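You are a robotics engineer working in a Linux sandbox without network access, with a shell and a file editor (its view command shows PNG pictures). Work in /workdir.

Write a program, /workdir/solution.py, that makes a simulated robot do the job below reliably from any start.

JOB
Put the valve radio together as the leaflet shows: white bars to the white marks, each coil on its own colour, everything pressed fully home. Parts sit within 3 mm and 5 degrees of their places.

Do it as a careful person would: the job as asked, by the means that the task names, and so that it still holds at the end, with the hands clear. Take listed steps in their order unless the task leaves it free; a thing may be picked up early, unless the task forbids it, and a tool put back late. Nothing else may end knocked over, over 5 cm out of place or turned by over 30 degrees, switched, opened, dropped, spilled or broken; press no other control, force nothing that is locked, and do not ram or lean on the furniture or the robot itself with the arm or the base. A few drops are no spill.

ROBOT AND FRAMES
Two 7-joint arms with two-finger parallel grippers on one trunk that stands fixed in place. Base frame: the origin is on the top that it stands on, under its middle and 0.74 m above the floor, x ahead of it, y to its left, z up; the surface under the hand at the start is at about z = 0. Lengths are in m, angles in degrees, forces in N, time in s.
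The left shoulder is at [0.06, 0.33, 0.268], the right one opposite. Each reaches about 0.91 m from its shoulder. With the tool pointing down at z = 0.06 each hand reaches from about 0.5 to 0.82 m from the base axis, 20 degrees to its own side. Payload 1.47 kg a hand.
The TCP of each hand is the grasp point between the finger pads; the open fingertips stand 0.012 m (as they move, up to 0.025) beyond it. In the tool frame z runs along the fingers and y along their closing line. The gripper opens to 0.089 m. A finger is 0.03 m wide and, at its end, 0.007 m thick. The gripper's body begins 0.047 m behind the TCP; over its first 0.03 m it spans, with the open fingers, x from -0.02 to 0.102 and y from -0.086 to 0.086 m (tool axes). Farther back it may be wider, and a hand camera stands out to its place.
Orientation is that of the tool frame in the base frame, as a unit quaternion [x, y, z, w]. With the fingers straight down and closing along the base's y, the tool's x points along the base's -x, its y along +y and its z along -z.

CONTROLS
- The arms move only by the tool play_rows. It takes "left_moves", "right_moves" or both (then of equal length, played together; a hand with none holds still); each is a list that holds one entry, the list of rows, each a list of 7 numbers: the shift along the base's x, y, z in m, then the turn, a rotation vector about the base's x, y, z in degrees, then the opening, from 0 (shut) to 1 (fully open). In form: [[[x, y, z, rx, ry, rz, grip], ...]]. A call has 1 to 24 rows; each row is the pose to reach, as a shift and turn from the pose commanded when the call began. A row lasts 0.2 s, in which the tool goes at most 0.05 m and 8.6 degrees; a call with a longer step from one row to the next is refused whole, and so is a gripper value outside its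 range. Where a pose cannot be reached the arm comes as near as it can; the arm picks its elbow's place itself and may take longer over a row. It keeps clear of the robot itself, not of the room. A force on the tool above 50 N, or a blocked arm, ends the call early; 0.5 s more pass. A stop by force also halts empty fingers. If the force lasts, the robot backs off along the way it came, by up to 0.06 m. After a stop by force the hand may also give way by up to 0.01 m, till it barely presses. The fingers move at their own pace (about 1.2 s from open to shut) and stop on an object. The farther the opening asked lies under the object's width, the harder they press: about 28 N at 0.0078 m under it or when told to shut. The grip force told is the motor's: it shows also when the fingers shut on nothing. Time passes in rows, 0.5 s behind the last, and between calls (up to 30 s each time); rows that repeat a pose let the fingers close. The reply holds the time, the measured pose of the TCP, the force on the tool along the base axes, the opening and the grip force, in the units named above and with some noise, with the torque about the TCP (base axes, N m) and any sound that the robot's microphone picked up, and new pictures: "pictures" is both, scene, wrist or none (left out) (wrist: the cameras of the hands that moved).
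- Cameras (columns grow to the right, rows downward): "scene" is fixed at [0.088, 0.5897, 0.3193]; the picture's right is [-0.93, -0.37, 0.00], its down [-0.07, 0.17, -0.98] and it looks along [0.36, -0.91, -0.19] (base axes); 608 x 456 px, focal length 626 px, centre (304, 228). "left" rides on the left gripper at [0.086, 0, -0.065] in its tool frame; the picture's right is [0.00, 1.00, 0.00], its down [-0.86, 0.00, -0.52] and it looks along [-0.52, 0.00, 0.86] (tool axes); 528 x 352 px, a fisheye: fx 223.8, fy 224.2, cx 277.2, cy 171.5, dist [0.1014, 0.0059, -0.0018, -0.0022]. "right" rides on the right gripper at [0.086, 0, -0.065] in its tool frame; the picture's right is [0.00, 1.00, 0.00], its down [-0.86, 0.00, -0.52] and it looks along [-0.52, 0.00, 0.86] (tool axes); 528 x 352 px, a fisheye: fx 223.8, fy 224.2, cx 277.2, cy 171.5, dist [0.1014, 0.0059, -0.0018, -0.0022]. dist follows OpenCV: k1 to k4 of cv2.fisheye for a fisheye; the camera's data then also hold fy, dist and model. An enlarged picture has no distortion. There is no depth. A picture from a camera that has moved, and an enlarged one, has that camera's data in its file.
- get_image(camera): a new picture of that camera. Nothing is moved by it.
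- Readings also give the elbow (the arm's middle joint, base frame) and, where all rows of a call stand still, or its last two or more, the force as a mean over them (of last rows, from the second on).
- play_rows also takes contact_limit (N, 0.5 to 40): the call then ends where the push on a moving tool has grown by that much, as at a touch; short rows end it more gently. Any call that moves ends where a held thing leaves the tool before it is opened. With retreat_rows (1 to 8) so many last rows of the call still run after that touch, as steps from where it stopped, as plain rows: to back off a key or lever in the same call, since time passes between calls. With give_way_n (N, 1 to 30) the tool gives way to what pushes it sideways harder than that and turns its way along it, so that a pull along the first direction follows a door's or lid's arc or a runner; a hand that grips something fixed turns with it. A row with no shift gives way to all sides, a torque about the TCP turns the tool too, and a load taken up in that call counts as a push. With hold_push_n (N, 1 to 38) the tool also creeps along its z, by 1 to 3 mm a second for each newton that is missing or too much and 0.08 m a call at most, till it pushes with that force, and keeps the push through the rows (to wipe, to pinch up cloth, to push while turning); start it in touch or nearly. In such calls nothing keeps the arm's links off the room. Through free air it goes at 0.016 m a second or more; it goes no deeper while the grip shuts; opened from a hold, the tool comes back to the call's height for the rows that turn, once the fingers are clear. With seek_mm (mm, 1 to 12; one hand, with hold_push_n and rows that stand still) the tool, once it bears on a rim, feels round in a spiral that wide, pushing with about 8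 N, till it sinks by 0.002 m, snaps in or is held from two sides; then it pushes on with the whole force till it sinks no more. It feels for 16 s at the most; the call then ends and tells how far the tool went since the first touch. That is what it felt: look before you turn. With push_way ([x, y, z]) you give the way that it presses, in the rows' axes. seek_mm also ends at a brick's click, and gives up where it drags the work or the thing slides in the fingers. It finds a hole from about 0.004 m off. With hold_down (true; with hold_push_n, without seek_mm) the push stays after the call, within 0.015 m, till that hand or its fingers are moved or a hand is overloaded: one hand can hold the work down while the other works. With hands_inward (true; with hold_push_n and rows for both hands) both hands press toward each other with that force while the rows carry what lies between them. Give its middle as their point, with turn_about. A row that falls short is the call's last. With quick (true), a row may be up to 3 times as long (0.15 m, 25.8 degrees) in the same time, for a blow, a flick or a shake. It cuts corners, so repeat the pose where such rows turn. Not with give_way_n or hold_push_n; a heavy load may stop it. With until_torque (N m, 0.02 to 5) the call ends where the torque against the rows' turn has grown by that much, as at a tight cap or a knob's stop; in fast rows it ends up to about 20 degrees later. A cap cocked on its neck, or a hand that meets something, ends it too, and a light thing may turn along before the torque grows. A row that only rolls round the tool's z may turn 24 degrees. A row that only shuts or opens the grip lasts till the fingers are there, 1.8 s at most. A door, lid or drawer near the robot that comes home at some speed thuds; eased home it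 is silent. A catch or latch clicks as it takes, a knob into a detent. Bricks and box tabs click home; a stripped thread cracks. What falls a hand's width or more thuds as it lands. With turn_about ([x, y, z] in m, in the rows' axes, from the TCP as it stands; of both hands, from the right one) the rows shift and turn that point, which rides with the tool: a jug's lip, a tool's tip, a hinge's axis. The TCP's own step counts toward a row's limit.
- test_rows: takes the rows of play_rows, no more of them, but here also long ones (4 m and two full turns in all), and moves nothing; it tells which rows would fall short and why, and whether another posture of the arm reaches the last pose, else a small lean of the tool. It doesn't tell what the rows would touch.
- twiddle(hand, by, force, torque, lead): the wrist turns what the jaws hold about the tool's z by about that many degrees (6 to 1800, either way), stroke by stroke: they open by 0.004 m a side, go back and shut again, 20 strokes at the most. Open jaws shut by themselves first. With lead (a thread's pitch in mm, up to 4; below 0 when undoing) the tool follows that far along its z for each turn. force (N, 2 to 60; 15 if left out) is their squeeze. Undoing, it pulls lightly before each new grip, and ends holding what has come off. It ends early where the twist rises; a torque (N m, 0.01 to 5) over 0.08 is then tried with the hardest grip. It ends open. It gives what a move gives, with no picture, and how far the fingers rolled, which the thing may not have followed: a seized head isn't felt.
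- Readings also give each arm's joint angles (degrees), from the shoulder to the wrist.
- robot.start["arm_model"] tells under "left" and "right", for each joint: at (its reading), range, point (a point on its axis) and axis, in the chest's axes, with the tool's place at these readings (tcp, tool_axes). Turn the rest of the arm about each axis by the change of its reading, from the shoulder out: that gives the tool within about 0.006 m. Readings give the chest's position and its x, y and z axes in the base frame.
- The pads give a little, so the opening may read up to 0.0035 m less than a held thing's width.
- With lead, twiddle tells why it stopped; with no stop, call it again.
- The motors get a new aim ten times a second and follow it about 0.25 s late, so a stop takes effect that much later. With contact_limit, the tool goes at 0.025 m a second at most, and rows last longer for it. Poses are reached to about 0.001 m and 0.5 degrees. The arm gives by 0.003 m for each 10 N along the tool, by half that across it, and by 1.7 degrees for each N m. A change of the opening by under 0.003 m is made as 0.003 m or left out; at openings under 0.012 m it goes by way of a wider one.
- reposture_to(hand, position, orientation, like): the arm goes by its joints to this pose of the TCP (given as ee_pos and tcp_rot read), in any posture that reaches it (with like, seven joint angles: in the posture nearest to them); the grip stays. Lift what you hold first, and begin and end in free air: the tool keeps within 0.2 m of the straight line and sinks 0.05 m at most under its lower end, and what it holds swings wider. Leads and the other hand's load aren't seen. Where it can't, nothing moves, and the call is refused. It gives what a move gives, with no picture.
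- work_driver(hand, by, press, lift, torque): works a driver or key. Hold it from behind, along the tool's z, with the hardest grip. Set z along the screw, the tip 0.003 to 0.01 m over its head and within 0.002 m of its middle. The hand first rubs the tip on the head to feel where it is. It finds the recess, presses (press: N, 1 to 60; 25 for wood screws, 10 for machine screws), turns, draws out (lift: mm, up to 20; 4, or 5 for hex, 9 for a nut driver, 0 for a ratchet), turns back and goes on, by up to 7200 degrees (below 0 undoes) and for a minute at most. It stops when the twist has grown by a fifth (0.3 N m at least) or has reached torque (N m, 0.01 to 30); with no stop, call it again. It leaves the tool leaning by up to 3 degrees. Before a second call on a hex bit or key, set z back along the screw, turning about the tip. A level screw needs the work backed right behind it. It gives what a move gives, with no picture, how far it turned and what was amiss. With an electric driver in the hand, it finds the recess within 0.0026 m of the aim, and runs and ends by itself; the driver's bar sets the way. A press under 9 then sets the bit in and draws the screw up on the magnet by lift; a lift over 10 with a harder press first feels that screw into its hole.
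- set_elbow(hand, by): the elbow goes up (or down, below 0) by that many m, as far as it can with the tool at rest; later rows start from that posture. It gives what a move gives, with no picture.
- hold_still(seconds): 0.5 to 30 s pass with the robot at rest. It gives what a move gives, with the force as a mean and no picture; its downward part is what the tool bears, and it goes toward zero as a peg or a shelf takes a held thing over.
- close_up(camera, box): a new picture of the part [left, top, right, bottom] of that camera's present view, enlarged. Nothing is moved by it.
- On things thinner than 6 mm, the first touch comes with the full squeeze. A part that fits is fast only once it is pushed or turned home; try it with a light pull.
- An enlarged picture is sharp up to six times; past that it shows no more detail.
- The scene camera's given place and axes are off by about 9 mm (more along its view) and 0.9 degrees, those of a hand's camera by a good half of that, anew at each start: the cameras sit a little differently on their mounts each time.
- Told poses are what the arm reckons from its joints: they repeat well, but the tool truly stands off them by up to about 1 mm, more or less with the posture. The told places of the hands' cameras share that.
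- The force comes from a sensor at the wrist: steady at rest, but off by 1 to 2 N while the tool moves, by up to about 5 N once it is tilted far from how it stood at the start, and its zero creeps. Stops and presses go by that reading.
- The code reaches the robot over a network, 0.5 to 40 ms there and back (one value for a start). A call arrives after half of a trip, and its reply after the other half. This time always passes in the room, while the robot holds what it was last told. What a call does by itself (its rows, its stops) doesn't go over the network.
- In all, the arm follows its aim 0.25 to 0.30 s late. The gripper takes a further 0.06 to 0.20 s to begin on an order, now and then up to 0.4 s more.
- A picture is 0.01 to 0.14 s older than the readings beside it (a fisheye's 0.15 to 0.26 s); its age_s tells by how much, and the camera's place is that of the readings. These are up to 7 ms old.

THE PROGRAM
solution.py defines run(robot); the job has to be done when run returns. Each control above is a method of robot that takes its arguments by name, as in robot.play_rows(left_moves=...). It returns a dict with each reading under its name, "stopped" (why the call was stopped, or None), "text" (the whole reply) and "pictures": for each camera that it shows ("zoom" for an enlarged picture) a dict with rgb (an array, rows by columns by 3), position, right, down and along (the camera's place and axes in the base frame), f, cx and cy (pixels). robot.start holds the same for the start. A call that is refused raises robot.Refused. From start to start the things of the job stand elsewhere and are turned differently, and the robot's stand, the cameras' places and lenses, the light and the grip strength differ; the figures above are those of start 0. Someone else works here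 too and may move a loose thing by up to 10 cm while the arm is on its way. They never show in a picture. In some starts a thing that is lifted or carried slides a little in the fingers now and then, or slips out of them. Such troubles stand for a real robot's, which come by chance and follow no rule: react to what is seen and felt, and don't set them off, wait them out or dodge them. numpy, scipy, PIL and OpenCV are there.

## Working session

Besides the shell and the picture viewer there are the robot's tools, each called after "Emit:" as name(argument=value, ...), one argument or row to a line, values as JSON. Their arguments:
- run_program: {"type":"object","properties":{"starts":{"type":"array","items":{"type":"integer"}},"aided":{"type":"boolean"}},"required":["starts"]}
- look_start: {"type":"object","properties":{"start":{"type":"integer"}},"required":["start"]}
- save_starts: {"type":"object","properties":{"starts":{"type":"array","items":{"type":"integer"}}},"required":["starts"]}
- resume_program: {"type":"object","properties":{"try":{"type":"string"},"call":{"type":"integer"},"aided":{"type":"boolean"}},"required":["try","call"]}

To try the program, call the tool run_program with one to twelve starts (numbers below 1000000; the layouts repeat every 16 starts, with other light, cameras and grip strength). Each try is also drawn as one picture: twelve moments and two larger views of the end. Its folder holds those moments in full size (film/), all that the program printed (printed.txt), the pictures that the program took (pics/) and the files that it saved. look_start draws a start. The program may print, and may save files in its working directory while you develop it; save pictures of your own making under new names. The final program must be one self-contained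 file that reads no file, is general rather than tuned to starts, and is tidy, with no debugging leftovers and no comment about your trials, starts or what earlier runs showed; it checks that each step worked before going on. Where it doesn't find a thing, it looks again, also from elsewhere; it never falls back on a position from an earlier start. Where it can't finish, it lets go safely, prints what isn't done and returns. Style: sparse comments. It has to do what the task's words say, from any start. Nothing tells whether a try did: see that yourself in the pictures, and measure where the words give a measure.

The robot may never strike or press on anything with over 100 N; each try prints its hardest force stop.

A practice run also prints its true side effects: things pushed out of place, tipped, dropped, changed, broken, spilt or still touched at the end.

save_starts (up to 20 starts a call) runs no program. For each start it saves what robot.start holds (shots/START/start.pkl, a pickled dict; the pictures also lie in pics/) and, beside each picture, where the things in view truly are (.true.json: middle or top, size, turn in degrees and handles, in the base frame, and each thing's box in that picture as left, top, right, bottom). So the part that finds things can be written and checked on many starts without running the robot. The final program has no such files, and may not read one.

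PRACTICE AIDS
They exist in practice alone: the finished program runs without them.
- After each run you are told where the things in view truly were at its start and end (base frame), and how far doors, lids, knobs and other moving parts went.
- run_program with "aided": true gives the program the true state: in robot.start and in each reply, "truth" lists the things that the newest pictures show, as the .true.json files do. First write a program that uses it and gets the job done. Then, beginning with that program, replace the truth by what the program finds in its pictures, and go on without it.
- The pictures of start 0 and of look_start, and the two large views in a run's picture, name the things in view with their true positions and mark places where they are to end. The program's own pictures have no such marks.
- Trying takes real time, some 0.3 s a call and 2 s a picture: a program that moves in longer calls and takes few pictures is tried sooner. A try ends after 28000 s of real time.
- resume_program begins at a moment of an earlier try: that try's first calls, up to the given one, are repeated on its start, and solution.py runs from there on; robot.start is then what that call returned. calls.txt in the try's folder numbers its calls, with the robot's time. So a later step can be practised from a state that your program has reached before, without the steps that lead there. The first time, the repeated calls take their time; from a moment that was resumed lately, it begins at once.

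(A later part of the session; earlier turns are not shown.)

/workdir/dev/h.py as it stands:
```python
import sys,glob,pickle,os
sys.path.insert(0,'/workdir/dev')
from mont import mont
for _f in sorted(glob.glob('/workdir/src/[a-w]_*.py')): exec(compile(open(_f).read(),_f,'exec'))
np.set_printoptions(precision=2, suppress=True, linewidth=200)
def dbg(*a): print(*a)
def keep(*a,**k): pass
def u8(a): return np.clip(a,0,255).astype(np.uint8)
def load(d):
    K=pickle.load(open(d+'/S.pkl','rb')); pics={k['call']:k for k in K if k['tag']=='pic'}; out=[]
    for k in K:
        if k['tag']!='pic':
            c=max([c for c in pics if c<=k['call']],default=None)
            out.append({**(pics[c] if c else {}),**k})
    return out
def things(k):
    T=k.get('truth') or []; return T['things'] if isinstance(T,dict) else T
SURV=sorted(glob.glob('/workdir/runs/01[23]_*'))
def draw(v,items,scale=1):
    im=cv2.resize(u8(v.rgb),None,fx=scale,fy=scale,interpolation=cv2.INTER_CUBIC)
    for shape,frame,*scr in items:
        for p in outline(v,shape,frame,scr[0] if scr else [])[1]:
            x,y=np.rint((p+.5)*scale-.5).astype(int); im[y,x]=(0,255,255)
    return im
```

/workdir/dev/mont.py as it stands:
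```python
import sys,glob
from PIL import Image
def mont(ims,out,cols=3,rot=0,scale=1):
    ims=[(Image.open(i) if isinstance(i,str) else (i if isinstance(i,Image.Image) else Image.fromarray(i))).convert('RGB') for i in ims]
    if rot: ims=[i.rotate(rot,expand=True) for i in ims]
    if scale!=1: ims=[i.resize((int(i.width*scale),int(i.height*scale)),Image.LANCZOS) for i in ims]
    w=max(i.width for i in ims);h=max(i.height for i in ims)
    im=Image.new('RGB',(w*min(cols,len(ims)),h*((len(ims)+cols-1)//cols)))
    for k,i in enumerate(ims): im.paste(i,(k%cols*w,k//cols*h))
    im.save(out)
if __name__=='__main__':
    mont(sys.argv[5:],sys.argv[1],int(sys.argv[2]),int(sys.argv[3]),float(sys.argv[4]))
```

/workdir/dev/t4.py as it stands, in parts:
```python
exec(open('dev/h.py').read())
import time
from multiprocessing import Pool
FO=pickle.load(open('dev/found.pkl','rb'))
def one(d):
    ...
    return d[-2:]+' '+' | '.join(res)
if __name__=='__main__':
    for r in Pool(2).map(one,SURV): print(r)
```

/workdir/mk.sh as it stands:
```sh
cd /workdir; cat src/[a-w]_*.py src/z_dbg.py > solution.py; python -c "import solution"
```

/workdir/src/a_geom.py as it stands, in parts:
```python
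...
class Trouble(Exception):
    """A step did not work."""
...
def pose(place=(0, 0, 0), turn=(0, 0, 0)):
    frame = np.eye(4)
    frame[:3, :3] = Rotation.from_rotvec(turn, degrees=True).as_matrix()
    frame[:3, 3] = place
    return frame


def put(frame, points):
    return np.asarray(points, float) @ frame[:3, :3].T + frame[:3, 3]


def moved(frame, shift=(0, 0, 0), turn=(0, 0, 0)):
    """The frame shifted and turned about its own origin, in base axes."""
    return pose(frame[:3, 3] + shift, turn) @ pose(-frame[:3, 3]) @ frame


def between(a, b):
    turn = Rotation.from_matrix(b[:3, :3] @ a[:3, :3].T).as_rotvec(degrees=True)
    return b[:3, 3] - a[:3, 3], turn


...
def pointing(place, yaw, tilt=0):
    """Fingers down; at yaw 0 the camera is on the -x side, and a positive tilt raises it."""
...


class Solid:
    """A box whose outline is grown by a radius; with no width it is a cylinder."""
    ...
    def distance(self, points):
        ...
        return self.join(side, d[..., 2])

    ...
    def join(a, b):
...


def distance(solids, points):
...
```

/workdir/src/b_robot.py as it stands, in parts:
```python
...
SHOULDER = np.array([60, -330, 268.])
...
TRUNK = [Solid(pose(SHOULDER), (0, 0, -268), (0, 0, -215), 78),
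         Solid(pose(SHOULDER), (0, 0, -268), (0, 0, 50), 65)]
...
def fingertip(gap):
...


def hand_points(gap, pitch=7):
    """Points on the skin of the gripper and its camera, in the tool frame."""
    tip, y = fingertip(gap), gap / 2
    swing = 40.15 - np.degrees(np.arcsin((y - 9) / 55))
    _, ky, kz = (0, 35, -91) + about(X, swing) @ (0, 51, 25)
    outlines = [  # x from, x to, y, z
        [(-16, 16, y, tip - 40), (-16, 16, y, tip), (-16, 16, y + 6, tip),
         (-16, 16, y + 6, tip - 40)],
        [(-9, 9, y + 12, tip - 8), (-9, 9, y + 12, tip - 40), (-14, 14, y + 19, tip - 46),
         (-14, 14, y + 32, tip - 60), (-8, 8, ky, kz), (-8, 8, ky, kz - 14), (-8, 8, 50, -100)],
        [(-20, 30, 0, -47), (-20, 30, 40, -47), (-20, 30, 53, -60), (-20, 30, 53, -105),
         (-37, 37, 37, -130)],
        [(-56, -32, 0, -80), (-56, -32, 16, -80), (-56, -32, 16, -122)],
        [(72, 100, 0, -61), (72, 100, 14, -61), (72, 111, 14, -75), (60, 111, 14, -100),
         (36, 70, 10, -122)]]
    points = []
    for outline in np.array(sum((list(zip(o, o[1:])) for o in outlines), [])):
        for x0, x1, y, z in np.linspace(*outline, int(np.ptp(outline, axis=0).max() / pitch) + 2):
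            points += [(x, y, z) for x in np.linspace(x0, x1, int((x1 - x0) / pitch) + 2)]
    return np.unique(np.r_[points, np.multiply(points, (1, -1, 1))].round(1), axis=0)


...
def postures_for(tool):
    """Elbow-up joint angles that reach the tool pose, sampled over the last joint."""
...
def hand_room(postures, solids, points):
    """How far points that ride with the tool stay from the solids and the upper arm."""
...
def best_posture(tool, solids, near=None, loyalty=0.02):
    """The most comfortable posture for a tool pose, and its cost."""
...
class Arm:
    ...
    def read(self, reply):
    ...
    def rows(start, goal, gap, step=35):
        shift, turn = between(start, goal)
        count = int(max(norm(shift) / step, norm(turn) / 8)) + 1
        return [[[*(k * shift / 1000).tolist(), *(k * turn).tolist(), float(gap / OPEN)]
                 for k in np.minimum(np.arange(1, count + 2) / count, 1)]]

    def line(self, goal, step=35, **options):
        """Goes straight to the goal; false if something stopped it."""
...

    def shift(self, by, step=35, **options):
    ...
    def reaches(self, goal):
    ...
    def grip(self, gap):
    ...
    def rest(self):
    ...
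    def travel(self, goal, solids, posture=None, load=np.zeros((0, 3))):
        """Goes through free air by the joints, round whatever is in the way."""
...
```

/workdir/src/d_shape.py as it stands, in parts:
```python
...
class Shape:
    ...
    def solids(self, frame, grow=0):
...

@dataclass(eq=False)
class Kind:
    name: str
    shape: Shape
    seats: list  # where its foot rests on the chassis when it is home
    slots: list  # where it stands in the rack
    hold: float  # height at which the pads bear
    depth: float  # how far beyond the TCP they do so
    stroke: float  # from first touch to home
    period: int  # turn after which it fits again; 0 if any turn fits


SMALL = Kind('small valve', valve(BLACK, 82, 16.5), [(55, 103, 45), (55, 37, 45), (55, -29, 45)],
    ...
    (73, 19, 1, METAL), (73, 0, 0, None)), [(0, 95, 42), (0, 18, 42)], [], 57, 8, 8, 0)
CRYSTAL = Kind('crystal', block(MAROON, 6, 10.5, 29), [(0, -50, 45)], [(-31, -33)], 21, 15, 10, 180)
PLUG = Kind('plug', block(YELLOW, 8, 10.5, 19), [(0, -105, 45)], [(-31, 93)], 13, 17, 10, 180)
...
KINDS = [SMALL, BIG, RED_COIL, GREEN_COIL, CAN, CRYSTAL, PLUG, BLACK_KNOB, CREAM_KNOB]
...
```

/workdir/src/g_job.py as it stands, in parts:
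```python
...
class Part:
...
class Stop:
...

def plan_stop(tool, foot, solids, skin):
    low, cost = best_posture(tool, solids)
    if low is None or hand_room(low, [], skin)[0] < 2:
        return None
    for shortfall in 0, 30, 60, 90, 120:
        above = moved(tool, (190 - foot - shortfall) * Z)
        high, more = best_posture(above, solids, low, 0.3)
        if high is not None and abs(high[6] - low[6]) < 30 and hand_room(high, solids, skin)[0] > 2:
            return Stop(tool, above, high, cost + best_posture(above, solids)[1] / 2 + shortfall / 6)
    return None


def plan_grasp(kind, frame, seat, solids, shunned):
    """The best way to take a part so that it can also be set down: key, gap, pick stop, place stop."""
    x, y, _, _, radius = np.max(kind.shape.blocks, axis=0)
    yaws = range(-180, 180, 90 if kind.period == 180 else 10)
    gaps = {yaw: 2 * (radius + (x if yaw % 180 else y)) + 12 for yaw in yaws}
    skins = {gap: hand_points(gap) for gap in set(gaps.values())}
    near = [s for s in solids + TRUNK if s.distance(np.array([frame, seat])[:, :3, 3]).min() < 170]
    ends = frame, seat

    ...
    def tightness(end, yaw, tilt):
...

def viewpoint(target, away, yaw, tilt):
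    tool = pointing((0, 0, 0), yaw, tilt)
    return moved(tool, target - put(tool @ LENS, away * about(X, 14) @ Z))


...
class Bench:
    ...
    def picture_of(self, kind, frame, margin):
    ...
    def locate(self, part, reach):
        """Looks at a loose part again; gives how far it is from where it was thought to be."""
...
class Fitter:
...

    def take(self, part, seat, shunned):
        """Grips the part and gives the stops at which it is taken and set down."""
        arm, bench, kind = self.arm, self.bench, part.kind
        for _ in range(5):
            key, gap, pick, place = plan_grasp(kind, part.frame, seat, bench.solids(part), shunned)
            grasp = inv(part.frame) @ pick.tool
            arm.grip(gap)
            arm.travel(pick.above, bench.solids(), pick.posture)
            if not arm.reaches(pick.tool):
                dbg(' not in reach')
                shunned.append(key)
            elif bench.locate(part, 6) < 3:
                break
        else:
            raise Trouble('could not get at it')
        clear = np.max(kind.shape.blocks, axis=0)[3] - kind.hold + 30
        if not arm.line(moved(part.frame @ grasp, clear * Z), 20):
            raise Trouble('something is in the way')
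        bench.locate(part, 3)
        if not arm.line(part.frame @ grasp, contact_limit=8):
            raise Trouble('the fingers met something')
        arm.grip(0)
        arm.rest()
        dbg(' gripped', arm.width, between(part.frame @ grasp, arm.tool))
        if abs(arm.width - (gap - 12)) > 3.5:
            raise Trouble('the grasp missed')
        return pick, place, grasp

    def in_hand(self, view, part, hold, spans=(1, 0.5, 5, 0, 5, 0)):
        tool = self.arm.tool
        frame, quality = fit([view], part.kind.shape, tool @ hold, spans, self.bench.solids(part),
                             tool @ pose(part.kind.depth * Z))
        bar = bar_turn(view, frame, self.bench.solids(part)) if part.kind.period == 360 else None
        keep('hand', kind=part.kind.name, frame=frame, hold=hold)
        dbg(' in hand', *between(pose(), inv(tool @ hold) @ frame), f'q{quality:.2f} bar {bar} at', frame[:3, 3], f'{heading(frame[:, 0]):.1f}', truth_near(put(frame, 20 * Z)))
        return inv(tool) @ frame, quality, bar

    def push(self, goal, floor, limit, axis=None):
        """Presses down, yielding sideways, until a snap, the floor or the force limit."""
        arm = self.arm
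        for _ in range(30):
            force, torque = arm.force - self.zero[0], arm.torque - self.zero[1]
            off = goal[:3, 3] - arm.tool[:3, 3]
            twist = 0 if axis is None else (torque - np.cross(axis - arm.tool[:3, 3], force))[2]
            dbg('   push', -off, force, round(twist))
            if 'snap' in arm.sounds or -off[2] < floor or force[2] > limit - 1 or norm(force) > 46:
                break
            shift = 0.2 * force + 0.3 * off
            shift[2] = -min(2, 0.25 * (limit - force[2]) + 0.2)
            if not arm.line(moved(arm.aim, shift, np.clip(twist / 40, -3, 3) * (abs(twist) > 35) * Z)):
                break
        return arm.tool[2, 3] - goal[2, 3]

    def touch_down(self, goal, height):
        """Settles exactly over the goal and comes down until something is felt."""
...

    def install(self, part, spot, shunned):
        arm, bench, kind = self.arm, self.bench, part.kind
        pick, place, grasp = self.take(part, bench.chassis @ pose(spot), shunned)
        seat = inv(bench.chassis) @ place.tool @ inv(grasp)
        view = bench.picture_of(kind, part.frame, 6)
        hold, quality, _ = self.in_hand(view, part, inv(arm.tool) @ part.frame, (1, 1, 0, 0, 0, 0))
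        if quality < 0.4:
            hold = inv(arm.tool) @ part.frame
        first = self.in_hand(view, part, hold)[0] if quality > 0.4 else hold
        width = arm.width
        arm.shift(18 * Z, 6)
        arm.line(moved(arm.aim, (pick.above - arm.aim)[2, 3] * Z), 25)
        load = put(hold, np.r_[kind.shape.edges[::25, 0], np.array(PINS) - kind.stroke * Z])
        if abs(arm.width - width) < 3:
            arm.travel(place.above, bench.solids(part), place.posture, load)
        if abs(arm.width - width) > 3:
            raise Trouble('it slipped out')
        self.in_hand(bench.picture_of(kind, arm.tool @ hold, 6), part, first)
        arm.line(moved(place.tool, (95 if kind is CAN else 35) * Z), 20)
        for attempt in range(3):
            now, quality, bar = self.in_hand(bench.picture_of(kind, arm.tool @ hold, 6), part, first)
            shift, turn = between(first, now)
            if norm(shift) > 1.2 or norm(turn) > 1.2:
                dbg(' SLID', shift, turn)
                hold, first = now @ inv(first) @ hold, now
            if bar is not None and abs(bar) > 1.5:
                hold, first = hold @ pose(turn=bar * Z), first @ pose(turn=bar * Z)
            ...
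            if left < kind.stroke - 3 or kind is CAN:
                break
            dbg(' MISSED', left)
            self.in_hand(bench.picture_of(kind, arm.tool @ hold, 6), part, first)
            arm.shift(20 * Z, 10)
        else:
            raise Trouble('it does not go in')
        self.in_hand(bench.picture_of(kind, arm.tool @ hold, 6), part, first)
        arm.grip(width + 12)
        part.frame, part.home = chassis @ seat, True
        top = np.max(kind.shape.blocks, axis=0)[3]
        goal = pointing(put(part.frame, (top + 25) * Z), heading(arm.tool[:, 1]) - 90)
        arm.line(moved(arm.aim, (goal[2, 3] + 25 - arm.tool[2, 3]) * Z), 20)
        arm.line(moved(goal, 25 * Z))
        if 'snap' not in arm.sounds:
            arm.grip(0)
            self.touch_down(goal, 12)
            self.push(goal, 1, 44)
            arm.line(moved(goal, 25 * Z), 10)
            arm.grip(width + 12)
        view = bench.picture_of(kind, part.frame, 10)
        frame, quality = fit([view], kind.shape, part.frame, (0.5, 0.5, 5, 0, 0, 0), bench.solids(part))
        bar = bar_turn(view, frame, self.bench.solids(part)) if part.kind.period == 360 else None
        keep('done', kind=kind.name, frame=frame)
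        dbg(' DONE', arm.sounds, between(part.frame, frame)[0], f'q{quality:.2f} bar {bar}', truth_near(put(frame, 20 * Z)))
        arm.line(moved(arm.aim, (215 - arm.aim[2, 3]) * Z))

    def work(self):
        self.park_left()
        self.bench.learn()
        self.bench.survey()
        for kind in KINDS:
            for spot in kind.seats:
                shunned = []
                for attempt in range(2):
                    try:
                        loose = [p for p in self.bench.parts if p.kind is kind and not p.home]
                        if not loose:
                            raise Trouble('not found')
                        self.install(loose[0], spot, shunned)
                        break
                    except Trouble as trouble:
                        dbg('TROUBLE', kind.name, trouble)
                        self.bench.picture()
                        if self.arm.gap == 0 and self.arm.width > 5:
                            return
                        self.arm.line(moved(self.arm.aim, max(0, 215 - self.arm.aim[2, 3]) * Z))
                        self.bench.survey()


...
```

```bash
cd /workdir && for s in 1 2; do grep -v '  jump\|   push' runs/014_start$s/log.txt | cut -c1-170 | sed -n '17,200p' | grep -v "locate" | head -80; done
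```

```text
cream knob [(0.56, array([ 467., -133.])), (0.53, array([ 374., -241.])), (0.11, array([  98., -285.]))]
small valve plan -50 -50 -5 cost 6 tight 0 0 stops 3 1 lift 170 [ -25.  -46.   -3.  152.   -4.   70. -156.]
 gripped 32.4 (array([-0.19,  0.5 ,  0.32]), array([-0.14,  0.13,  0.03]))
 in hand [-0.1  -0.31  0.02] [ 0.  0. -0.] q0.55 bar None at [ 295.2  -466.55   20.24] 0.0 TRUTH small valve [ 296. -467.   55.] yaw 90.0 tilt 1
 in hand [ 0.62 -0.43  0.3 ] [-1.14 -0.95  0.  ] q0.60 bar None at [ 295.82 -466.98   20.54] 0.0 TRUTH small valve [ 296. -467.   55.] yaw 90.0 tilt 1
 in hand [0.   0.01 0.27] [-0.3  -0.25  0.  ] q0.66 bar None at [378.97  37.25 190.5 ] 0.1 TRUTH small valve [378.  38. 224.] yaw 90.0 tilt 0
 in hand [0.18 0.2  0.46] [-0.26 -0.22  0.  ] q0.60 bar None at [378.65  36.85  80.69] 0.1 TRUTH small valve [378.  37. 115.] yaw 90.0 tilt 0
 chassis [-0.14  0.1   0.  ] q0.58 9 [-0.11 -0.01  0.  ]
 in hand [0.32 0.08 0.81] [-0.49 -0.41  0.  ] q0.62 bar 4.5 at [378.66  38.1   50.85] -0.6 TRUTH small valve [378.  38.  84.] yaw 90.0 tilt 0
  HEARD 81 snap
 DONE snap [-0.29 -0.27  0.81] q0.52 bar None TRUTH small valve [378.  38.  80.] yaw 90.0 tilt 1
small valve plan -50 -50 5 cost 2 tight 0 0 stops 0 0 lift 170 [ -15.  -43.   -4.  148.   -0.   79. -148.]
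 gripped 32.4 (array([-0.41,  0.21,  0.52]), array([ 0.18, -0.03,  0.03]))
 in hand [-0.02 -0.03 -0.  ] [-0. -0. -0.] q0.51 bar None at [ 295.48 -406.41   20.22] 0.0 TRUTH small valve [ 296. -407.   55.] yaw 90.0 tilt 0
 in hand [ 0.22 -0.42  0.09] [-0.76 -0.64 -0.  ] q0.61 bar None at [ 295.7  -406.82   20.31] 0.0 TRUTH small valve [ 296. -407.   55.] yaw 90.0 tilt 0
 in hand [-0.08 -0.03  0.36] [-0.13 -0.11 -0.  ] q0.60 bar 0.0 at [378.5  -28.81 189.57] -0.0 TRUTH small valve [379. -28. 224.] yaw 90.0 tilt 0
 in hand [0.1  0.12 0.5 ] [-0.24 -0.2  -0.  ] q0.65 bar -0.5 at [378.62 -28.4   80.51] -0.0 TRUTH small valve [379. -28. 114.] yaw 90.0 tilt 0
 chassis [ 0.13  0.2  -0.  ] q0.72 8 [ 0.11  0.13 -0.  ]
 in hand [-0.34  0.22  0.66] [0.22 0.19 0.  ] q0.72 bar None at [378.17 -28.16  52.37] 0.2 TRUTH small valve [378. -28.  86.] yaw 91.0 tilt 1
  HEARD 138 snap
 DONE snap [-0.55 -0.36  0.71] q0.36 bar None TRUTH small valve [377. -29.  80.] yaw 90.0 tilt 2
small valve plan -50 -50 0 cost 0 tight 0 0 stops 0 0 lift 170 [  12.  -49.   -0.  152.   -0.   77. -118.]
 gripped 32.4 (array([-0.18, -0.21, -0.12]), array([ 0.1 , -0.05, -0.07]))
 in hand [-0.34 -0.23 -0.  ] [0. 0. 0.] q0.55 bar None at [ 295.24 -280.62   20.22] 0.0 TRUTH small valve [ 296. -281.   55.] yaw 90.0 tilt 0
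 in hand [ 0.47 -0.62  0.32] [-0.95 -0.79 -0.  ] q0.65 bar None at [ 295.71 -281.24   20.54] 0.0 TRUTH small valve [ 296. -281.   55.] yaw 90.0 tilt 0
 in hand [-0.01 -0.14  0.04] [-0.07 -0.05 -0.  ] q0.66 bar 0.0 at [378.39 -94.48 190.38] 0.0 TRUTH small valve [378. -94. 224.] yaw 90.0 tilt 0
 in hand [0.03 0.33 0.18] [-0.05 -0.05 -0.  ] q0.65 bar 0.0 at [378.08 -94.51  80.62] 0.0 TRUTH small valve [378. -94. 114.] yaw 90.0 tilt 0
 chassis [-0.19  0.26  0.  ] q0.72 10 [-0.13  0.12  0.  ]
 in hand [-0.02  0.14  0.34] [-0.15 -0.13 -0.  ] q0.67 bar 2.0 at [378.29 -94.06  50.98] 0.0 TRUTH small valve [378. -94.  85.] yaw 90.0 tilt 0
  HEARD 195 snap
 DONE snap [-0.29 -0.36 -1.2 ] q0.36 bar None TRUTH small valve [377. -94.  80.] yaw 90.0 tilt 1
big valve plan -50 -50 0 cost 1 tight 0 0 stops 1 0 lift 170 [  -4.  -50.    1.  151.    1.   79. -134.]
 gripped 41.7 (array([-0.12,  0.54, -0.12]), array([-0.26, -0.01, -0.17]))
 in hand [-0.64  0.73 -0.  ] [-0.  0.  0.] q0.60 bar None at [ 294.58 -341.71   20.22] 0.0 TRUTH big valve [ 296. -343.   68.] yaw 90.0 tilt 0
 in hand [ 0.66 -0.81  0.12] [-0.55 -0.46  0.  ] q0.64 bar None at [ 295.24 -342.52   20.34] 0.0 TRUTH big valve [ 296. -343.   68.] yaw 90.0 tilt 0
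 in hand [ 0.46 -0.19  0.38] [-0.38 -0.32  0.  ] q0.72 bar -1.5 at [ 378.13 -163.56  190.22] 0.1 TRUTH big valve [ 378. -164.  237.] yaw 90.0 tilt 0
 in hand [ 0.2  -0.03  0.12] [-0.18 -0.15  0.  ] q0.70 bar -1.5 at [ 378.17 -164.09   80.46] 0.1 TRUTH big valve [ 378. -164.  128.] yaw 90.0 tilt 0
 chassis [-0.15  0.02  0.  ] q0.78 7 [-0.08 -0.11  0.  ]
 in hand [-0.38  0.78  0.48] [ 0.32  0.27 -0.  ] q0.69 bar 2.5 at [ 378.05 -164.16   51.11] 0.1 TRUTH big valve [ 378. -165.   98.] yaw 90.0 tilt 1
  HEARD 253 snap
 DONE snap [ 0.02 -0.23  4.22] q0.30 bar None TRUTH big valve [ 377. -165.   93.] yaw 90.0 tilt 1
red coil plan -30 -30 10 cost 7 tight 0 0 stops 3 0 lift 170 [  -1.  -55.   -6.  154.   -0.   90. -154.]
 gripped 29.7 (array([-0.22,  0.21, -0.34]), array([-0.11, -0.11, -0.15]))
 in hand [-0.31  0.12  0.06] [ 0. -0. -0.] q0.59 bar 0.0 at [ 233.01 -342.34   20.28] 0.0 TRUTH red coil [ 234. -343.   42.] yaw 90.0 tilt 0
 in hand [ 0.11 -0.04 -0.49] [ 0.14  0.24 -0.  ] q0.62 bar 0.5 at [ 233.12 -342.39   19.79] 0.0 TRUTH red coil [ 234. -343.   42.] yaw 90.0 tilt 0
 in hand [ 1.   -0.25 -0.42] [-0.16 -0.27  0.  ] q0.67 bar 0.5 at [323.22  30.28 189.37] 0.1 TRUTH red coil [323.  30. 211.] yaw 90.0 tilt 0
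 in hand [ 0.54 -0.24 -0.25] [-0.17 -0.29  0.  ] q0.67 bar 0.5 at [322.99  29.7   84.85] 0.2 TRUTH red coil [323.  30. 107.] yaw 90.0 tilt 0
 chassis [ 0.03 -0.03 -0.  ] q0.76 5 [ 0.06 -0.1  -0.  ]
 in hand [ 0.64  0.01 -0.08] [-0.17 -0.29  0.  ] q0.66 bar 1.0 at [322.99  29.98  55.22] 0.1 TRUTH red coil [323.  30.  77.] yaw 90.0 tilt 1
  HEARD 310 snap
 DONE snap [-0.27 -1.    0.73] q0.66 bar -3.0 TRUTH red coil [323.  30.  72.] yaw 90.0 tilt 1
green coil plan 20 20 5 cost 3 tight 0 0 stops 0 0 lift 170 [-38. -51.   4. 153.  -1.  81. 124.]
 gripped 30.0 (array([-0.23,  0.3 , -0.18]), array([-0.03, -0.12,  0.05]))
 in hand [-0.27  0.03  0.02] [0. 0. 0.] q0.50 bar -1.0 at [ 232.97 -466.72   20.24] 0.0 TRUTH green coil [ 233. -466.   42.] yaw 90.0 tilt 0
 in hand [ 0.84  0.57 -1.07] [ 0.02 -0.07  0.  ] q0.61 bar -0.5 at [ 233.82 -466.15   19.18] 0.0 TRUTH green coil [ 233. -466.   42.] yaw 90.0 tilt 0
 in hand [-0.26 -0.04  0.03] [-0.07  0.19 -0.  ] q0.73 bar -1.0 at [323.33 -46.38 189.41] -0.1 TRUTH green coil [323. -47. 212.] yaw 90.0 tilt 0
 in hand [-0.6   0.    0.05] [-0.08  0.23 -0.  ] q0.66 bar -0.5 at [323.2  -46.54  84.13] -0.1 TRUTH green coil [323. -47. 107.] yaw 90.0 tilt 0
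 chassis [-0.25  0.04  0.  ] q0.69 3 [-0.19  0.04  0.  ]
 in hand [-0.29  0.06  0.06] [-0.1   0.29 -0.  ] q0.71 bar 0.0 at [323.31 -46.56  54.13] -0.1 TRUTH green coil [323. -47.  76.] yaw 90.0 tilt 0
  HEARD 366 snap
 DONE snap [ 0.13 -0.88 -0.28] q0.62 bar -2.5 TRUTH green coil [323. -47.  72.] yaw 90.0 tilt 1
can plan -90 160 -5 cost 3 tight 0 0 stops 1 0 lift 190 [ -37.  -16.   18.  129.    0.   65. -110.]
 gripped 45.6 (array([ 0.23,  0.27, -0.19]), array([-0.02,  0.01,  0.24]))
 in hand [ 0.57  1.22 -0.11] [0. 0. 0.] q0.53 bar None at [ 438.94 -469.35    0.11] 0.0 TRUTH screening can [ 439. -469.   37.] yaw 63.0 tilt 0
 in hand [-0.22 -1.79 -0.83] [-0.5 -0.   0. ] q0.68 bar None at [ 438.72 -471.14   -0.72] 0.0 TRUTH screening can [ 439. -469.   37.] yaw 63.0 tilt 0
 in hand [-0.13 -0.73 -0.24] [-0.35 -0.    0.  ] q0.68 bar None at [321.38  30.41 189.05] -110.3 TRUTH screening can [324.  30. 226.] yaw -48.0 tilt 0
 in hand [-0.02 -0.83 -0.4 ] [-0.35 -0.    0.  ] q0.69 bar None at [321.35  30.63 136.38] -110.3 TRUTH screening can [324.  30. 174.] yaw -48.0 tilt 0
 chassis [ 0.22 -0.03 -0.  ] q0.72 0 0
Traceback (most recent call last):
  File "solution.py", line 1194, in run
    try: _run(_Proxy(robot))
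         ~~~~^^^^^^^^^^^^^^^
  File "solution.py", line 1153, in run
    Fitter(robot).work()
    ~~~~~~~~~~~~~~~~~~^^
  File "solution.py", line 1141, in work
    self.install(loose[0], spot, shunned)
    ~~~~~~~~~~~~^^^^^^^^^^^^^^^^^^^^^^^^^
  File "solution.py", line 1099, in install
    self.touch_down(goal, 70 if kind is CAN else kind.stroke + 4)
cream knob [(0.69, array([ 470., -167.])), (0.59, array([ 397., -237.])), (0.1, array([ 122., -520.]))]
small valve plan -50 -50 0 cost 1 tight 0 0 stops 1 1 lift 170 [ -25.  -43.   -1.  149.   -1.   74. -154.]
 gripped 32.5 (array([-0.19, -0.12, -0.05]), array([0.05, 0.1 , 0.08]))
 in hand [-0.17 -0.29  0.  ] [-0.  0.  0.] q0.58 bar None at [ 297.12 -447.57   19.85] -1.4 TRUTH small valve [ 297. -448.   55.] yaw 89.0 tilt 0
 in hand [ 0.19 -0.35  0.09] [-0.82 -0.69  0.  ] q0.65 bar None at [ 297.3  -447.92   19.95] -1.4 TRUTH small valve [ 297. -448.   55.] yaw 89.0 tilt 0
 in hand [ 0.12 -0.07  0.27] [-0.29 -0.25  0.  ] q0.70 bar 1.0 at [378.69  36.68 190.21] -0.1 TRUTH small valve [379.  37. 225.] yaw 90.0 tilt 0
 in hand [0.06 0.05 0.14] [-0.2  -0.17  0.  ] q0.68 bar 1.0 at [378.13  37.59  79.79] -0.1 TRUTH small valve [378.  38. 114.] yaw 90.0 tilt 0
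 chassis [-0.15  0.2   0.  ] q0.58 7 [-0.15  0.06  0.  ]
 in hand [ 0.03 -0.21  0.49] [-0.36 -0.3   0.  ] q0.74 bar 5.0 at [377.49  37.54  50.73] -0.1 TRUTH small valve [378.  38.  85.] yaw 90.0 tilt 0
  HEARD 82 snap
 DONE snap [-0.57 -0.35  0.5 ] q0.36 bar None TRUTH small valve [377.  37.  80.] yaw 90.0 tilt 2
small valve plan -50 -50 5 cost 3 tight 0 0 stops 0 0 lift 170 [ -10.  -44.   -5.  149.   -0.   79. -142.]
 gripped 32.5 (array([-0.18, -0.  , -0.01]), array([-0.22,  0.07, -0.17]))
 in hand [ 0.1  -0.19 -0.02] [-0.  0. -0.] q0.60 bar None at [ 298.78 -387.34   19.83] -1.4 TRUTH small valve [ 299. -388.   55.] yaw 89.0 tilt 0
 in hand [ 0.19 -0.36  0.38] [-0.81 -0.68  0.  ] q0.64 bar None at [ 298.96 -387.7    20.22] -1.4 TRUTH small valve [ 299. -388.   55.] yaw 89.0 tilt 0
 in hand [-0.32 -0.19  0.19] [-0.23 -0.19  0.  ] q0.67 bar 0.5 at [377.82 -28.54 190.71] 0.2 TRUTH small valve [378. -29. 225.] yaw 90.0 tilt 1
 in hand [-0.23 -0.1   0.24] [-0.19 -0.16  0.  ] q0.66 bar 1.0 at [377.91 -28.34  80.86] 0.2 TRUTH small valve [378. -28. 115.] yaw 90.0 tilt 1
 chassis [-0.14 -0.07  0.  ] q0.75 8 [-0.14 -0.13  0.  ]
 in hand [-0.29  0.23  0.43] [-0.2  -0.16  0.  ] q0.67 bar None at [377.53 -28.18  51.94] -1.6 TRUTH small valve [378. -29.  86.] yaw 89.0 tilt 1
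  HEARD 139 snap
 DONE snap [-0.36 -0.28  0.35] q0.52 bar None TRUTH small valve [378. -28.  80.] yaw 90.0 tilt 1
small valve plan -50 -50 0 cost 1 tight 0 0 stops 0 0 lift 170 [  17.  -46.   -1.  151.   -1.   75. -112.]
 gripped 32.5 (array([ 0.15, -0.17,  0.45]), array([-0.16,  0.2 ,  0.08]))
 in hand [-0.24 -0.13  0.  ] [-0.  0. -0.] q0.56 bar 0.0 at [ 301.71 -261.36   19.85] -1.4 TRUTH small valve [ 302. -262.   55.] yaw 89.0 tilt 0
 in hand [ 0.26 -0.37  0.32] [-0.96 -0.81  0.01] q0.62 bar 0.5 at [ 301.96 -261.73   20.17] -1.4 TRUTH small valve [ 302. -262.   55.] yaw 89.0 tilt 0
 in hand [0.35 0.07 0.27] [-0.17 -0.14  0.  ] q0.68 bar 0.5 at [378.12 -95.15 190.15] -0.1 TRUTH small valve [378. -95. 224.] yaw 90.0 tilt 0
 in hand [-0.05 -0.08  0.5 ] [-0.11 -0.09  0.  ] q0.67 bar 1.5 at [378.11 -94.09  80.17] -0.1 TRUTH small valve [379. -94. 114.] yaw 90.0 tilt 0
 chassis [-0.39 -0.05  0.  ] q0.72 9 [-0.36 -0.17  0.  ]
 in hand [-0.14 -0.27  0.35] [-0.13 -0.11  0.  ] q0.68 bar 4.5 at [377.55 -94.37  50.42] 1.3 TRUTH small valve [378. -94.  85.] yaw 91.0 tilt 1
  HEARD 196 snap
 DONE snap [0.11 0.19 0.39] q0.54 bar None TRUTH small valve [378. -94.  80.] yaw 90.0 tilt 0
big valve plan -50 -50 0 cost 1 tight 0 0 stops 1 0 lift 170 [   3.  -49.   -1.  150.   -1.   79. -126.]
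 gripped 41.7 (array([ 0.33, -0.28,  0.15]), array([ 0.  ,  0.  , -0.02]))
 in hand [-0.46  0.28  0.  ] [ 0. -0.  0.] q0.64 bar None at [ 299.72 -322.33   19.85] -1.4 TRUTH big valve [ 301. -323.   68.] yaw 89.0 tilt 0
 in hand [ 0.9  -0.98  0.73] [-0.94 -0.79 -0.  ] q0.65 bar None at [ 300.6  -323.33   20.58] -1.4 TRUTH big valve [ 301. -323.   68.] yaw 89.0 tilt 0
 in hand [ 0.25  0.06 -0.14] [ 0.16  0.13 -0.  ] q0.73 bar 0.5 at [ 377.15 -165.44  189.95] -0.0 TRUTH big valve [ 377. -165.  237.] yaw 90.0 tilt 0
 in hand [-0.2   0.06  0.52] [ 0.02  0.02 -0.  ] q0.72 bar 1.0 at [ 377.69 -164.82   80.5 ] -0.0 TRUTH big valve [ 378. -165.  127.] yaw 90.0 tilt 0
 chassis [-0.38  0.08  0.  ] q0.79 7 [-0.34 -0.02  0.  ]
 in hand [-0.34  0.53  0.21] [0.35 0.29 0.  ] q0.74 bar 4.5 at [ 377.6  -163.8    50.58] -0.0 TRUTH big valve [ 378. -165.   98.] yaw 90.0 tilt 1
  HEARD 248 snap
 DONE snap [-0.37 -0.36 -0.31] q0.47 bar None TRUTH big valve [ 377. -164.   93.] yaw 90.0 tilt 1
red coil plan -30 -30 10 cost 5 tight 0 0 stops 1 0 lift 170 [   6.  -55.   -7.  154.   -0.   89. -146.]
 gripped 29.6 (array([-0.25,  0.52,  0.83]), array([-0.1 , -0.08, -0.03]))
 in hand [-0.2  -0.22  0.01] [0. 0. 0.] q0.61 bar 0.5 at [ 238.27 -321.84   19.86] -1.4 TRUTH red coil [ 239. -322.   42.] yaw 88.0 tilt 0
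 in hand [-0.07 -0.03 -0.3 ] [ 0.17  0.29 -0.  ] q0.66 bar 0.0 at [ 238.2  -321.88   19.57] -1.4 TRUTH red coil [ 239. -322.   42.] yaw 88.0 tilt 0
 in hand [0.58 0.13 0.19] [-0.12 -0.21  0.  ] q0.70 bar 0.5 at [322.58  28.67 189.26] 0.3 TRUTH red coil [323.  29. 212.] yaw 90.0 tilt 0
 in hand [ 0.62  0.09 -0.02] [-0.15 -0.26  0.  ] q0.71 bar 0.5 at [322.93  30.14  84.05] 0.3 TRUTH red coil [323.  30. 106.] yaw 90.0 tilt 0
 chassis [-0.07 -0.04  0.  ] q0.77 5 [-0.05 -0.15  0.  ]
 in hand [ 0.67  0.11 -0.25] [-0.23 -0.4   0.  ] q0.71 bar 1.5 at [322.93  29.64  54.82] 0.8 TRUTH red coil [323.  30.  77.] yaw 91.0 tilt 1
  HEARD 307 snap
 DONE snap [-0.18 -0.52  0.18] q0.70 bar -0.5 TRUTH red coil [323.  30.  72.] yaw 90.0 tilt 0
green coil plan 20 20 0 cost 3 tight 0 0 stops 2 1 lift 170 [-33. -57.   0. 156.   0.  81. 128.]
 gripped 29.9 (array([-0.35, -0.51,  0.05]), array([ 0.06, -0.34, -0.17]))
 in hand [ 0.25 -0.51  0.  ] [ 0.  0. -0.] q0.56 bar 0.0 at [ 235.99 -446.41   19.85] -1.4 TRUTH green coil [ 236. -446.   42.] yaw 89.0 tilt 0
 in hand [ 0.28  0.03 -0.39] [-0.05  0.14 -0.  ] q0.61 bar 0.0 at [ 236.27 -446.39   19.46] -1.4 TRUTH green coil [ 236. -446.   42.] yaw 89.0 tilt 0
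 in hand [ 0.95  0.27 -0.5 ] [ 0.15 -0.42  0.  ] q0.72 bar 0.0 at [323.73 -47.27 188.84] -0.0 TRUTH green coil [323. -47. 211.] yaw 90.0 tilt 0
 in hand [ 0.89  0.19 -0.36] [ 0.17 -0.48  0.  ] q0.67 bar 0.0 at [323.87 -47.25  83.89] -0.0 TRUTH green coil [323. -47. 106.] yaw 90.0 tilt 0
 chassis [ 0.03 -0.4   0.  ] q0.67 3 [ 0.11 -0.43  0.  ]
 in hand [ 1.35  0.41 -0.77] [ 0.5  -1.37  0.  ] q0.69 bar 0.0 at [323.43 -47.52  54.41] -1.8 TRUTH green coil [322. -48.  77.] yaw 90.0 tilt 2
  HEARD 368 snap
 DONE snap [-0.16 -0.15 -0.9 ] q0.63 bar -1.0 TRUTH green coil [322. -47.  72.] yaw 90.0 tilt 2
can plan -140 0 0 cost 2 tight 0 0 stops 2 0 lift 190 [-23. -26.   2. 137.   1.  69. -62.]
 gripped 45.199999999999996 (array([0.46, 0.46, 0.15]), array([-0.08,  0.22, -0.01]))
 in hand [-0.51  0.14  0.  ] [ 0. -0.  0.] q0.46 bar None at [ 378.14 -455.43   -0.15] 0.0 TRUTH screening can [ 380. -455.   37.] yaw 76.0 tilt 0
 in hand [-0.49 -0.4  -1.41] [-0.36  0.43  0.  ] q0.73 bar None at [ 377.65 -455.82   -1.56] -0.0 TRUTH screening can [ 380. -455.   37.] yaw 76.0 tilt 0
 in hand [-0.17 -0.26  0.05] [ 0.   -0.01 -0.  ] q0.71 bar None at [325.12  29.83 188.18] 140.0 TRUTH screening can [323.  30. 226.] yaw -144.0 tilt 0
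 in hand [ 0.26 -0.03 -0.18] [ 0.   -0.01 -0.  ] q0.72 bar None at [323.84  30.33 134.86] 140.0 TRUTH screening can [322.  30. 173.] yaw -144.0 tilt 0
 chassis [-0.33  0.05  0.  ] q0.69 0 0
Traceback (most recent call last):
  File "solution.py", line 1194, in run
    try: _run(_Proxy(robot))
         ~~~~^^^^^^^^^^^^^^^
  File "solution.py", line 1153, in run
    Fitter(robot).work()
    ~~~~~~~~~~~~~~~~~~^^
  File "solution.py", line 1141, in work
    self.install(loose[0], spot, shunned)
    ~~~~~~~~~~~~^^^^^^^^^^^^^^^^^^^^^^^^^
  File "solution.py", line 1099, in install
    self.touch_down(goal, 70 if kind is CAN else kind.stroke + 4)
```

```bash
cd /workdir && cat > dev/t5.py <<'E'
exec(open('dev/h.py').read())
FO=pickle.load(open('dev/found.pkl','rb'))
def bench(d):
    F=FO[d]; B=Bench.__new__(Bench); B.chassis=F['C']; B.rack=F['rack']; o=pose(F['C'][:3,3]); wall=F['wall']-o[1,3]
    B.furniture=[Solid(o,(-900,-900,-99),(900,900,0)),Solid(o,(-900,-2000,0),(900,wall+3,2000)),Solid(o,(400,-900,0),(900,900,2000)),Solid(F['L']@pose(turn=-2*Y),(-5,-214,-250),(303,214,4)),Solid(o,(-100,190,0),(400,900,110))]
    B.parts=[Part(k,f) for k in KINDS for f in ([F['rack']@pose((*s,20)) for s in k.slots] or F[k.name])]
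    return B
if __name__=='__main__':
  for d in FO:
    if d[-2:] not in ('19','27','30'): continue
    B=bench(d)
    for k in KINDS[:6]:
        for s in k.seats:
            p=[p for p in B.parts if p.kind is k and not p.home][0]; p.frame,p.home=B.chassis@pose(s),True
    p=[p for p in B.parts if p.kind is PLUG][0]; kind=PLUG; S=B.solids(p)
    print(d,p.frame[:3,3],norm((p.frame[:3,3]-SHOULDER)[:2]))
    for yaw in (-180,-90,0,90):
        gap=2*(8 if yaw%180 else 10.5)+12; skin=hand_points(gap)
        for tilt in range(-30,31,10):
            r=[]
            for f in (p.frame,B.chassis@pose(PLUG.seats[0])):
                tool=f@pointing(kind.hold*Z,yaw,tilt)@pose(-kind.depth*Z)
                room=distance(S+TRUNK,put(tool,skin)+3*Z).min(); q,c=best_posture(tool,S)
                st=plan_stop(tool,f[2,3],S,skin)
                r.append(f"room {room:5.1f} n{len(postures_for(tool)):3d} c{c:5.0f} {'' if q is None else hand_room(q,[],skin).round()} stop {st and round(st.cost)}")
            if 'n  0' not in r[0]: print(yaw,tilt,' | '.join(r))
E
python dev/t5.py
```

```text
/workdir/runs/012_start19 [  90.17 -457.85   20.32] 131.36623712255658
-180 30 room   1.5 n 28 c   10 [18.] stop 10 | room   6.5 n  0 c  inf  stop None
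-90 20 room  -7.5 n 49 c    8 [-8.] stop None | room  -9.4 n 51 c    1 [86.] stop 1
-90 30 room   1.2 n 56 c    7 [14.] stop 8 | room   0.9 n 54 c    0 [86.] stop 0
0 -30 room   1.5 n 39 c   10 [18.] stop 10 | room  -6.1 n  0 c  inf  stop None
90 -30 room   1.2 n 67 c    0 [32.] stop 0 | room   0.9 n 54 c    0 [86.] stop 0
90 -20 room   3.2 n 60 c    1 [32.] stop 1 | room  -6.7 n 51 c    1 [86.] stop 1
/workdir/runs/013_start27 [  64.31 -453.27   20.5 ] 123.34953352923074
-180 30 room   1.5 n 41 c    2 [16.] stop 2 | room   6.5 n  0 c  inf  stop None
-90 20 room -12.7 n 44 c    8 [-13.] stop None | room  -9.4 n 51 c    1 [85.] stop 1
-90 30 room   1.2 n 56 c    6 [7.] stop 6 | room   0.9 n 54 c    0 [86.] stop 0
0 -30 room   1.5 n 51 c    2 [16.] stop 2 | room  -6.8 n  0 c  inf  stop None
90 -30 room   1.2 n 67 c    0 [22.] stop 0 | room   0.9 n 54 c    0 [86.] stop 0
90 -20 room   3.2 n 53 c    5 [22.] stop 5 | room  -6.7 n 51 c    1 [85.] stop 1
/workdir/runs/013_start30 [  54.76 -470.68   19.87] 140.77416013628024
-180 20 room   3.5 n 19 c   14 [34.] stop 14 | room   5.9 n  0 c  inf  stop None
-180 30 room   1.5 n 43 c    0 [34.] stop 0 | room   6.5 n  0 c  inf  stop None
-90 20 room   3.2 n 46 c    2 [12.] stop 2 | room  -9.4 n 51 c    1 [86.] stop 1
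-90 30 room   1.2 n 56 c    3 [28.] stop 3 | room   0.9 n 53 c    0 [86.] stop 0
0 -30 room   1.5 n 52 c    0 [34.] stop 0 | room  -6.3 n  0 c  inf  stop None
0 -20 room   3.5 n 30 c   14 [34.] stop 14 | room   4.0 n  0 c  inf  stop None
90 -30 room   1.2 n 67 c    0 [37.] stop 0 | room   0.9 n 53 c    0 [86.] stop 0
90 -20 room   3.2 n 57 c    1 [37.] stop 1 | room  -6.7 n 51 c    1 [86.] stop 1
```

```bash
cd /workdir && python - <<'E'
import re
def sub(f,a,b,n=1):
    s=open(f).read(); assert s.count(a)>=1,(f,a); open(f,'w').write(s.replace(a,b) if n==0 else s.replace(a,b,n))
sub('src/b_robot.py',"count = int(max(norm(shift) / step, norm(turn) / 8)) + 1","count = min(int(max(norm(shift) / step, norm(turn) / 8)) + 1, 23)")
g='src/g_job.py'
s=open(g).read()
a=s.index('def plan_grasp'); b=s.index('def viewpoint')
s=s[:a]+'''def tightness(solids, points):
    room = distance(solids, points + 4 * Z).min()
    return np.inf if room < 1 else 0.6 * max(0, 7 - room) ** 2


def nearby(solids, *frames):
    return [s for s in solids + TRUNK if s.distance(np.array(frames)[:, :3, 3]).min() < 170]


def plan_grasp(kind, frame, seat, solids, shunned):
    """The best way to take a part so that it can also be set down."""
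    x, y, _, _, radius = np.max(kind.shape.blocks, axis=0)
    yaws = range(-180, 180, 90 if kind.period == 180 else 10)
    widths = {yaw: 2 * (radius + (x if yaw % 180 else y)) for yaw in yaws}
    ends, margins, near = (frame, seat), (PICK_MARGIN, PLACE_MARGIN), nearby(solids, frame, seat)

    def tool_at(end, yaw, tilt):
        tool = pointing(kind.hold * Z, yaw, tilt) @ pose(-kind.depth * Z)
        return ends[end] @ moved(tool, max(0, 3 - put(tool, hand_points(widths[yaw]))[:, 2].min()) * Z)

    @cache
    def cramp(end, yaw, tilt):
        return tightness(near, put(tool_at(end, yaw, tilt), hand_points(widths[yaw] + margins[end])))

    @cache
    def stop(end, yaw, tilt):
        return plan_stop(tool_at(end, yaw, tilt), ends[end][2, 3], solids, widths[yaw] + margins[end])

    options = []
    for yaw, tilt, spin in product(yaws, range(-40, 41, 5), range(0, 360, kind.period or 10)):
        final = (yaw + spin + 180) % 360 - 180
        cost = cramp(0, yaw, tilt) + cramp(1, final, tilt) + 0.4 * abs(tilt)
        cost += 8 * (kind.period == 360 and abs(yaw) > 40)  # the camera would not see the bar
        cost += sum(30 / (1 + abs(yaw - a) / 10 + abs(tilt - b) / 5) for a, b in shunned)
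        options.append((cost, yaw, final, tilt))
    best = Plan(np.inf)
    for cost, yaw, final, tilt in sorted(options):
        if cost < best.cost and (pick := stop(0, yaw, tilt)) and (place := stop(1, final, tilt)):
            if cost + pick.cost + place.cost < best.cost:
                best = Plan(cost + pick.cost + place.cost, (yaw, tilt), widths[yaw], pick, place)
                best.info = f'plan {yaw} {final} {tilt} cost {best.cost:.0f} tight {cramp(0, yaw, tilt):.0f} {cramp(1, final, tilt):.0f} stops {pick.cost:.0f} {place.cost:.0f} lift {(pick.above - pick.tool)[2, 3]:.0f} {pick.posture.round()}'  # dbg
    return best


def plan_press(top, solids, joints):
    """The best stop for pressing on a point with the shut fingertips."""
    options = []
    for yaw in range(-180, 180, 15):
        tool = pointing(top + fingertip(0) * Z, yaw)
        cost = tightness(nearby(solids, tool), put(tool, hand_points(0)))
        if cost < np.inf and (stop := plan_stop(tool, top[2], solids, 0)):
            options.append((cost + stop.cost + abs(stop.posture - joints).max() / 20, yaw, stop))
    if not options:
        raise Trouble('there is no room to press it')
    return min(options)[2]


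'''+s[b:]
s=s.replace('''def plan_stop(tool, foot, solids, skin):
''','''@dataclass
class Plan:
    cost: float
    angles: tuple = None
    width: float = None
    pick: Stop = None
    place: Stop = None


def plan_stop(tool, foot, solids, gap):
    skin = hand_points(gap)
''').replace('''@dataclass(eq=False)
class Part:''','''PICK_MARGIN, PLACE_MARGIN = 12, 7


@dataclass(eq=False)
class Part:''')
a=s.index('    def take(self'); b=s.index('    def in_hand')
s=s[:a]+'''    def take(self, kind, seat, shunned):
        """Grips a loose part of the kind; gives the part, the plan and the tool's frame on the part."""
        arm, bench = self.arm, self.bench
        for _ in range(5):
            plans = {part: plan_grasp(kind, part.frame, seat, bench.solids(part), shunned)
                     for part in bench.parts if part.kind is kind and not part.home}
            if not plans:
                raise Trouble('it is not in sight')
            part, plan = min(plans.items(), key=lambda item: item[1].cost)
            if not plan.pick:
                raise Trouble('no grasp has room')
            dbg(kind.name, plan.info)
            grasp = inv(part.frame) @ plan.pick.tool
            arm.grip(plan.width + PICK_MARGIN)
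            arm.travel(plan.pick.above, bench.solids(), plan.pick.posture)
            if not arm.reaches(plan.pick.tool):
                dbg(' not in reach')
                shunned.append(plan.angles)
            elif bench.locate(part, 6) < 3:
                break
        else:
            raise Trouble('could not get at it')
        clear = np.max(kind.shape.blocks, axis=0)[3] - kind.hold + 30
        if not arm.line(moved(part.frame @ grasp, clear * Z), 20):
            raise Trouble('something is in the way')
        bench.locate(part, 3)
        if not arm.line(part.frame @ grasp, contact_limit=8):
            raise Trouble('the fingers met something')
        arm.grip(0)
        arm.rest()
        dbg(' gripped', arm.width, between(part.frame @ grasp, arm.tool))
        if abs(arm.width - plan.width) > 3.5:
            raise Trouble('the grasp missed')
        return part, plan, grasp

'''+s[b:]
s=s.replace("np.clip(twist / 40, -3, 3) * (abs(twist) > 35)","np.clip(twist / 250, -1, 1) * (abs(twist) > 35)")
s=s.replace('''    def install(self, part, spot, shunned):
        arm, bench, kind = self.arm, self.bench, part.kind
        pick, place, grasp = self.take(part, bench.chassis @ pose(spot), shunned)
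''','''    def install(self, kind, spot, shunned):
        arm, bench = self.arm, self.bench
        part, plan, grasp = self.take(kind, bench.chassis @ pose(spot), shunned)
        pick, place = plan.pick, plan.place
''')
a=s.index("        arm.grip(width + 12)\n        part.frame"); b=s.index("        view = bench.picture_of(kind, part.frame, 10)")
s=s[:a]+'''        arm.grip(plan.width + PLACE_MARGIN)
        part.frame, part.home = chassis @ seat, True
        top = np.max(kind.shape.blocks, axis=0)[3]
        arm.shift((top - kind.hold + 25) * Z, 8)
        arm.shift(max(0, 200 - arm.aim[2, 3]) * Z, 20)
        if 'snap' not in arm.sounds:
            stop = plan_press(put(part.frame, top * Z), bench.solids(part), arm.joints)
            arm.grip(0)
            arm.travel(stop.above, bench.solids(), stop.posture)
            self.touch_down(stop.tool, 14)
            self.push(stop.tool, 0.5, 22 if kind.stroke == 10.5 else 44)
            arm.line(moved(stop.tool, 25 * Z), 10)
            arm.line(stop.above, 20)
'''+s[b:]
s=s.replace('''                        loose = [p for p in self.bench.parts if p.kind is kind and not p.home]
                        if not loose:
                            raise Trouble('not found')
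                        self.install(loose[0], spot, shunned)''','''                        self.install(kind, spot, shunned)''')
s=s.replace("        self.in_hand(bench.picture_of(kind, arm.tool @ hold, 6), part, first)\n        arm.grip(plan","        arm.grip(plan")
open(g,'w').write(s)
sub('src/b_robot.py',"def hand_points","@cache\ndef hand_points")
sub('src/d_shape.py',"[(-31, -33)], 21, 15, 10, 180","[(-31, -33)], 24, 17, 10, 180")
t=open('dev/t4.py').read()
a=t.index("            p=[p for"); b=t.index("            p.frame,p.home")
t=t[:a]+'''            seat=B.chassis@pose(s); P={p:plan_grasp(k,p.frame,seat,B.solids(p),[]) for p in B.parts if p.kind is k and not p.home}
            p,pl=min(P.items(),key=lambda i:i[1].cost)
            if pl.pick:
                w=pl.info.split()[1:]
                if int(w[4])>10: res.append(f"{k.name[:3]} {w[0]}/{w[1]}/{w[2]} c{w[4]}"+f"[t{w[6]},{w[7]} s{w[9]},{w[10]} l{w[12]}]")
                plan_press(put(seat,np.max(k.shape.blocks,axis=0)[3]*Z),B.solids(p),pl.place.posture)
            else: res.append(k.name+' FAIL')
'''+t[b:]
open('dev/t4.py','w').write(t)
E
sh mk.sh; time python dev/t4.py
```

```text
multiprocessing.pool.RemoteTraceback: 
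"""
Traceback (most recent call last):
  File "/workdir/dev/t4.py", line 19, in one
    plan_press(put(seat,np.max(k.shape.blocks,axis=0)[3]*Z),B.solids(p),pl.place.posture)
    ~~~~~~~~~~^^^^^^^^^^^^^^^^^^^^^^^^^^^^^^^^^^^^^^^^^^^^^^^^^^^^^^^^^^^^^^^^^^^^^^^^^^^
  File "/workdir/src/g_job.py", line 97, in plan_press
    raise Trouble('there is no room to press it')
Trouble: there is no room to press it
"""

The above exception was the direct cause of the following exception:

Traceback (most recent call last):
  File "/workdir/dev/t4.py", line 24, in <module>
    for r in Pool(2).map(one,SURV): print(r)
             ~~~~~~~~~~~^^^^^^^^^^
Trouble: there is no room to press it

real	9m12.233s
user	17m36.883s
sys	0m0.287s
```

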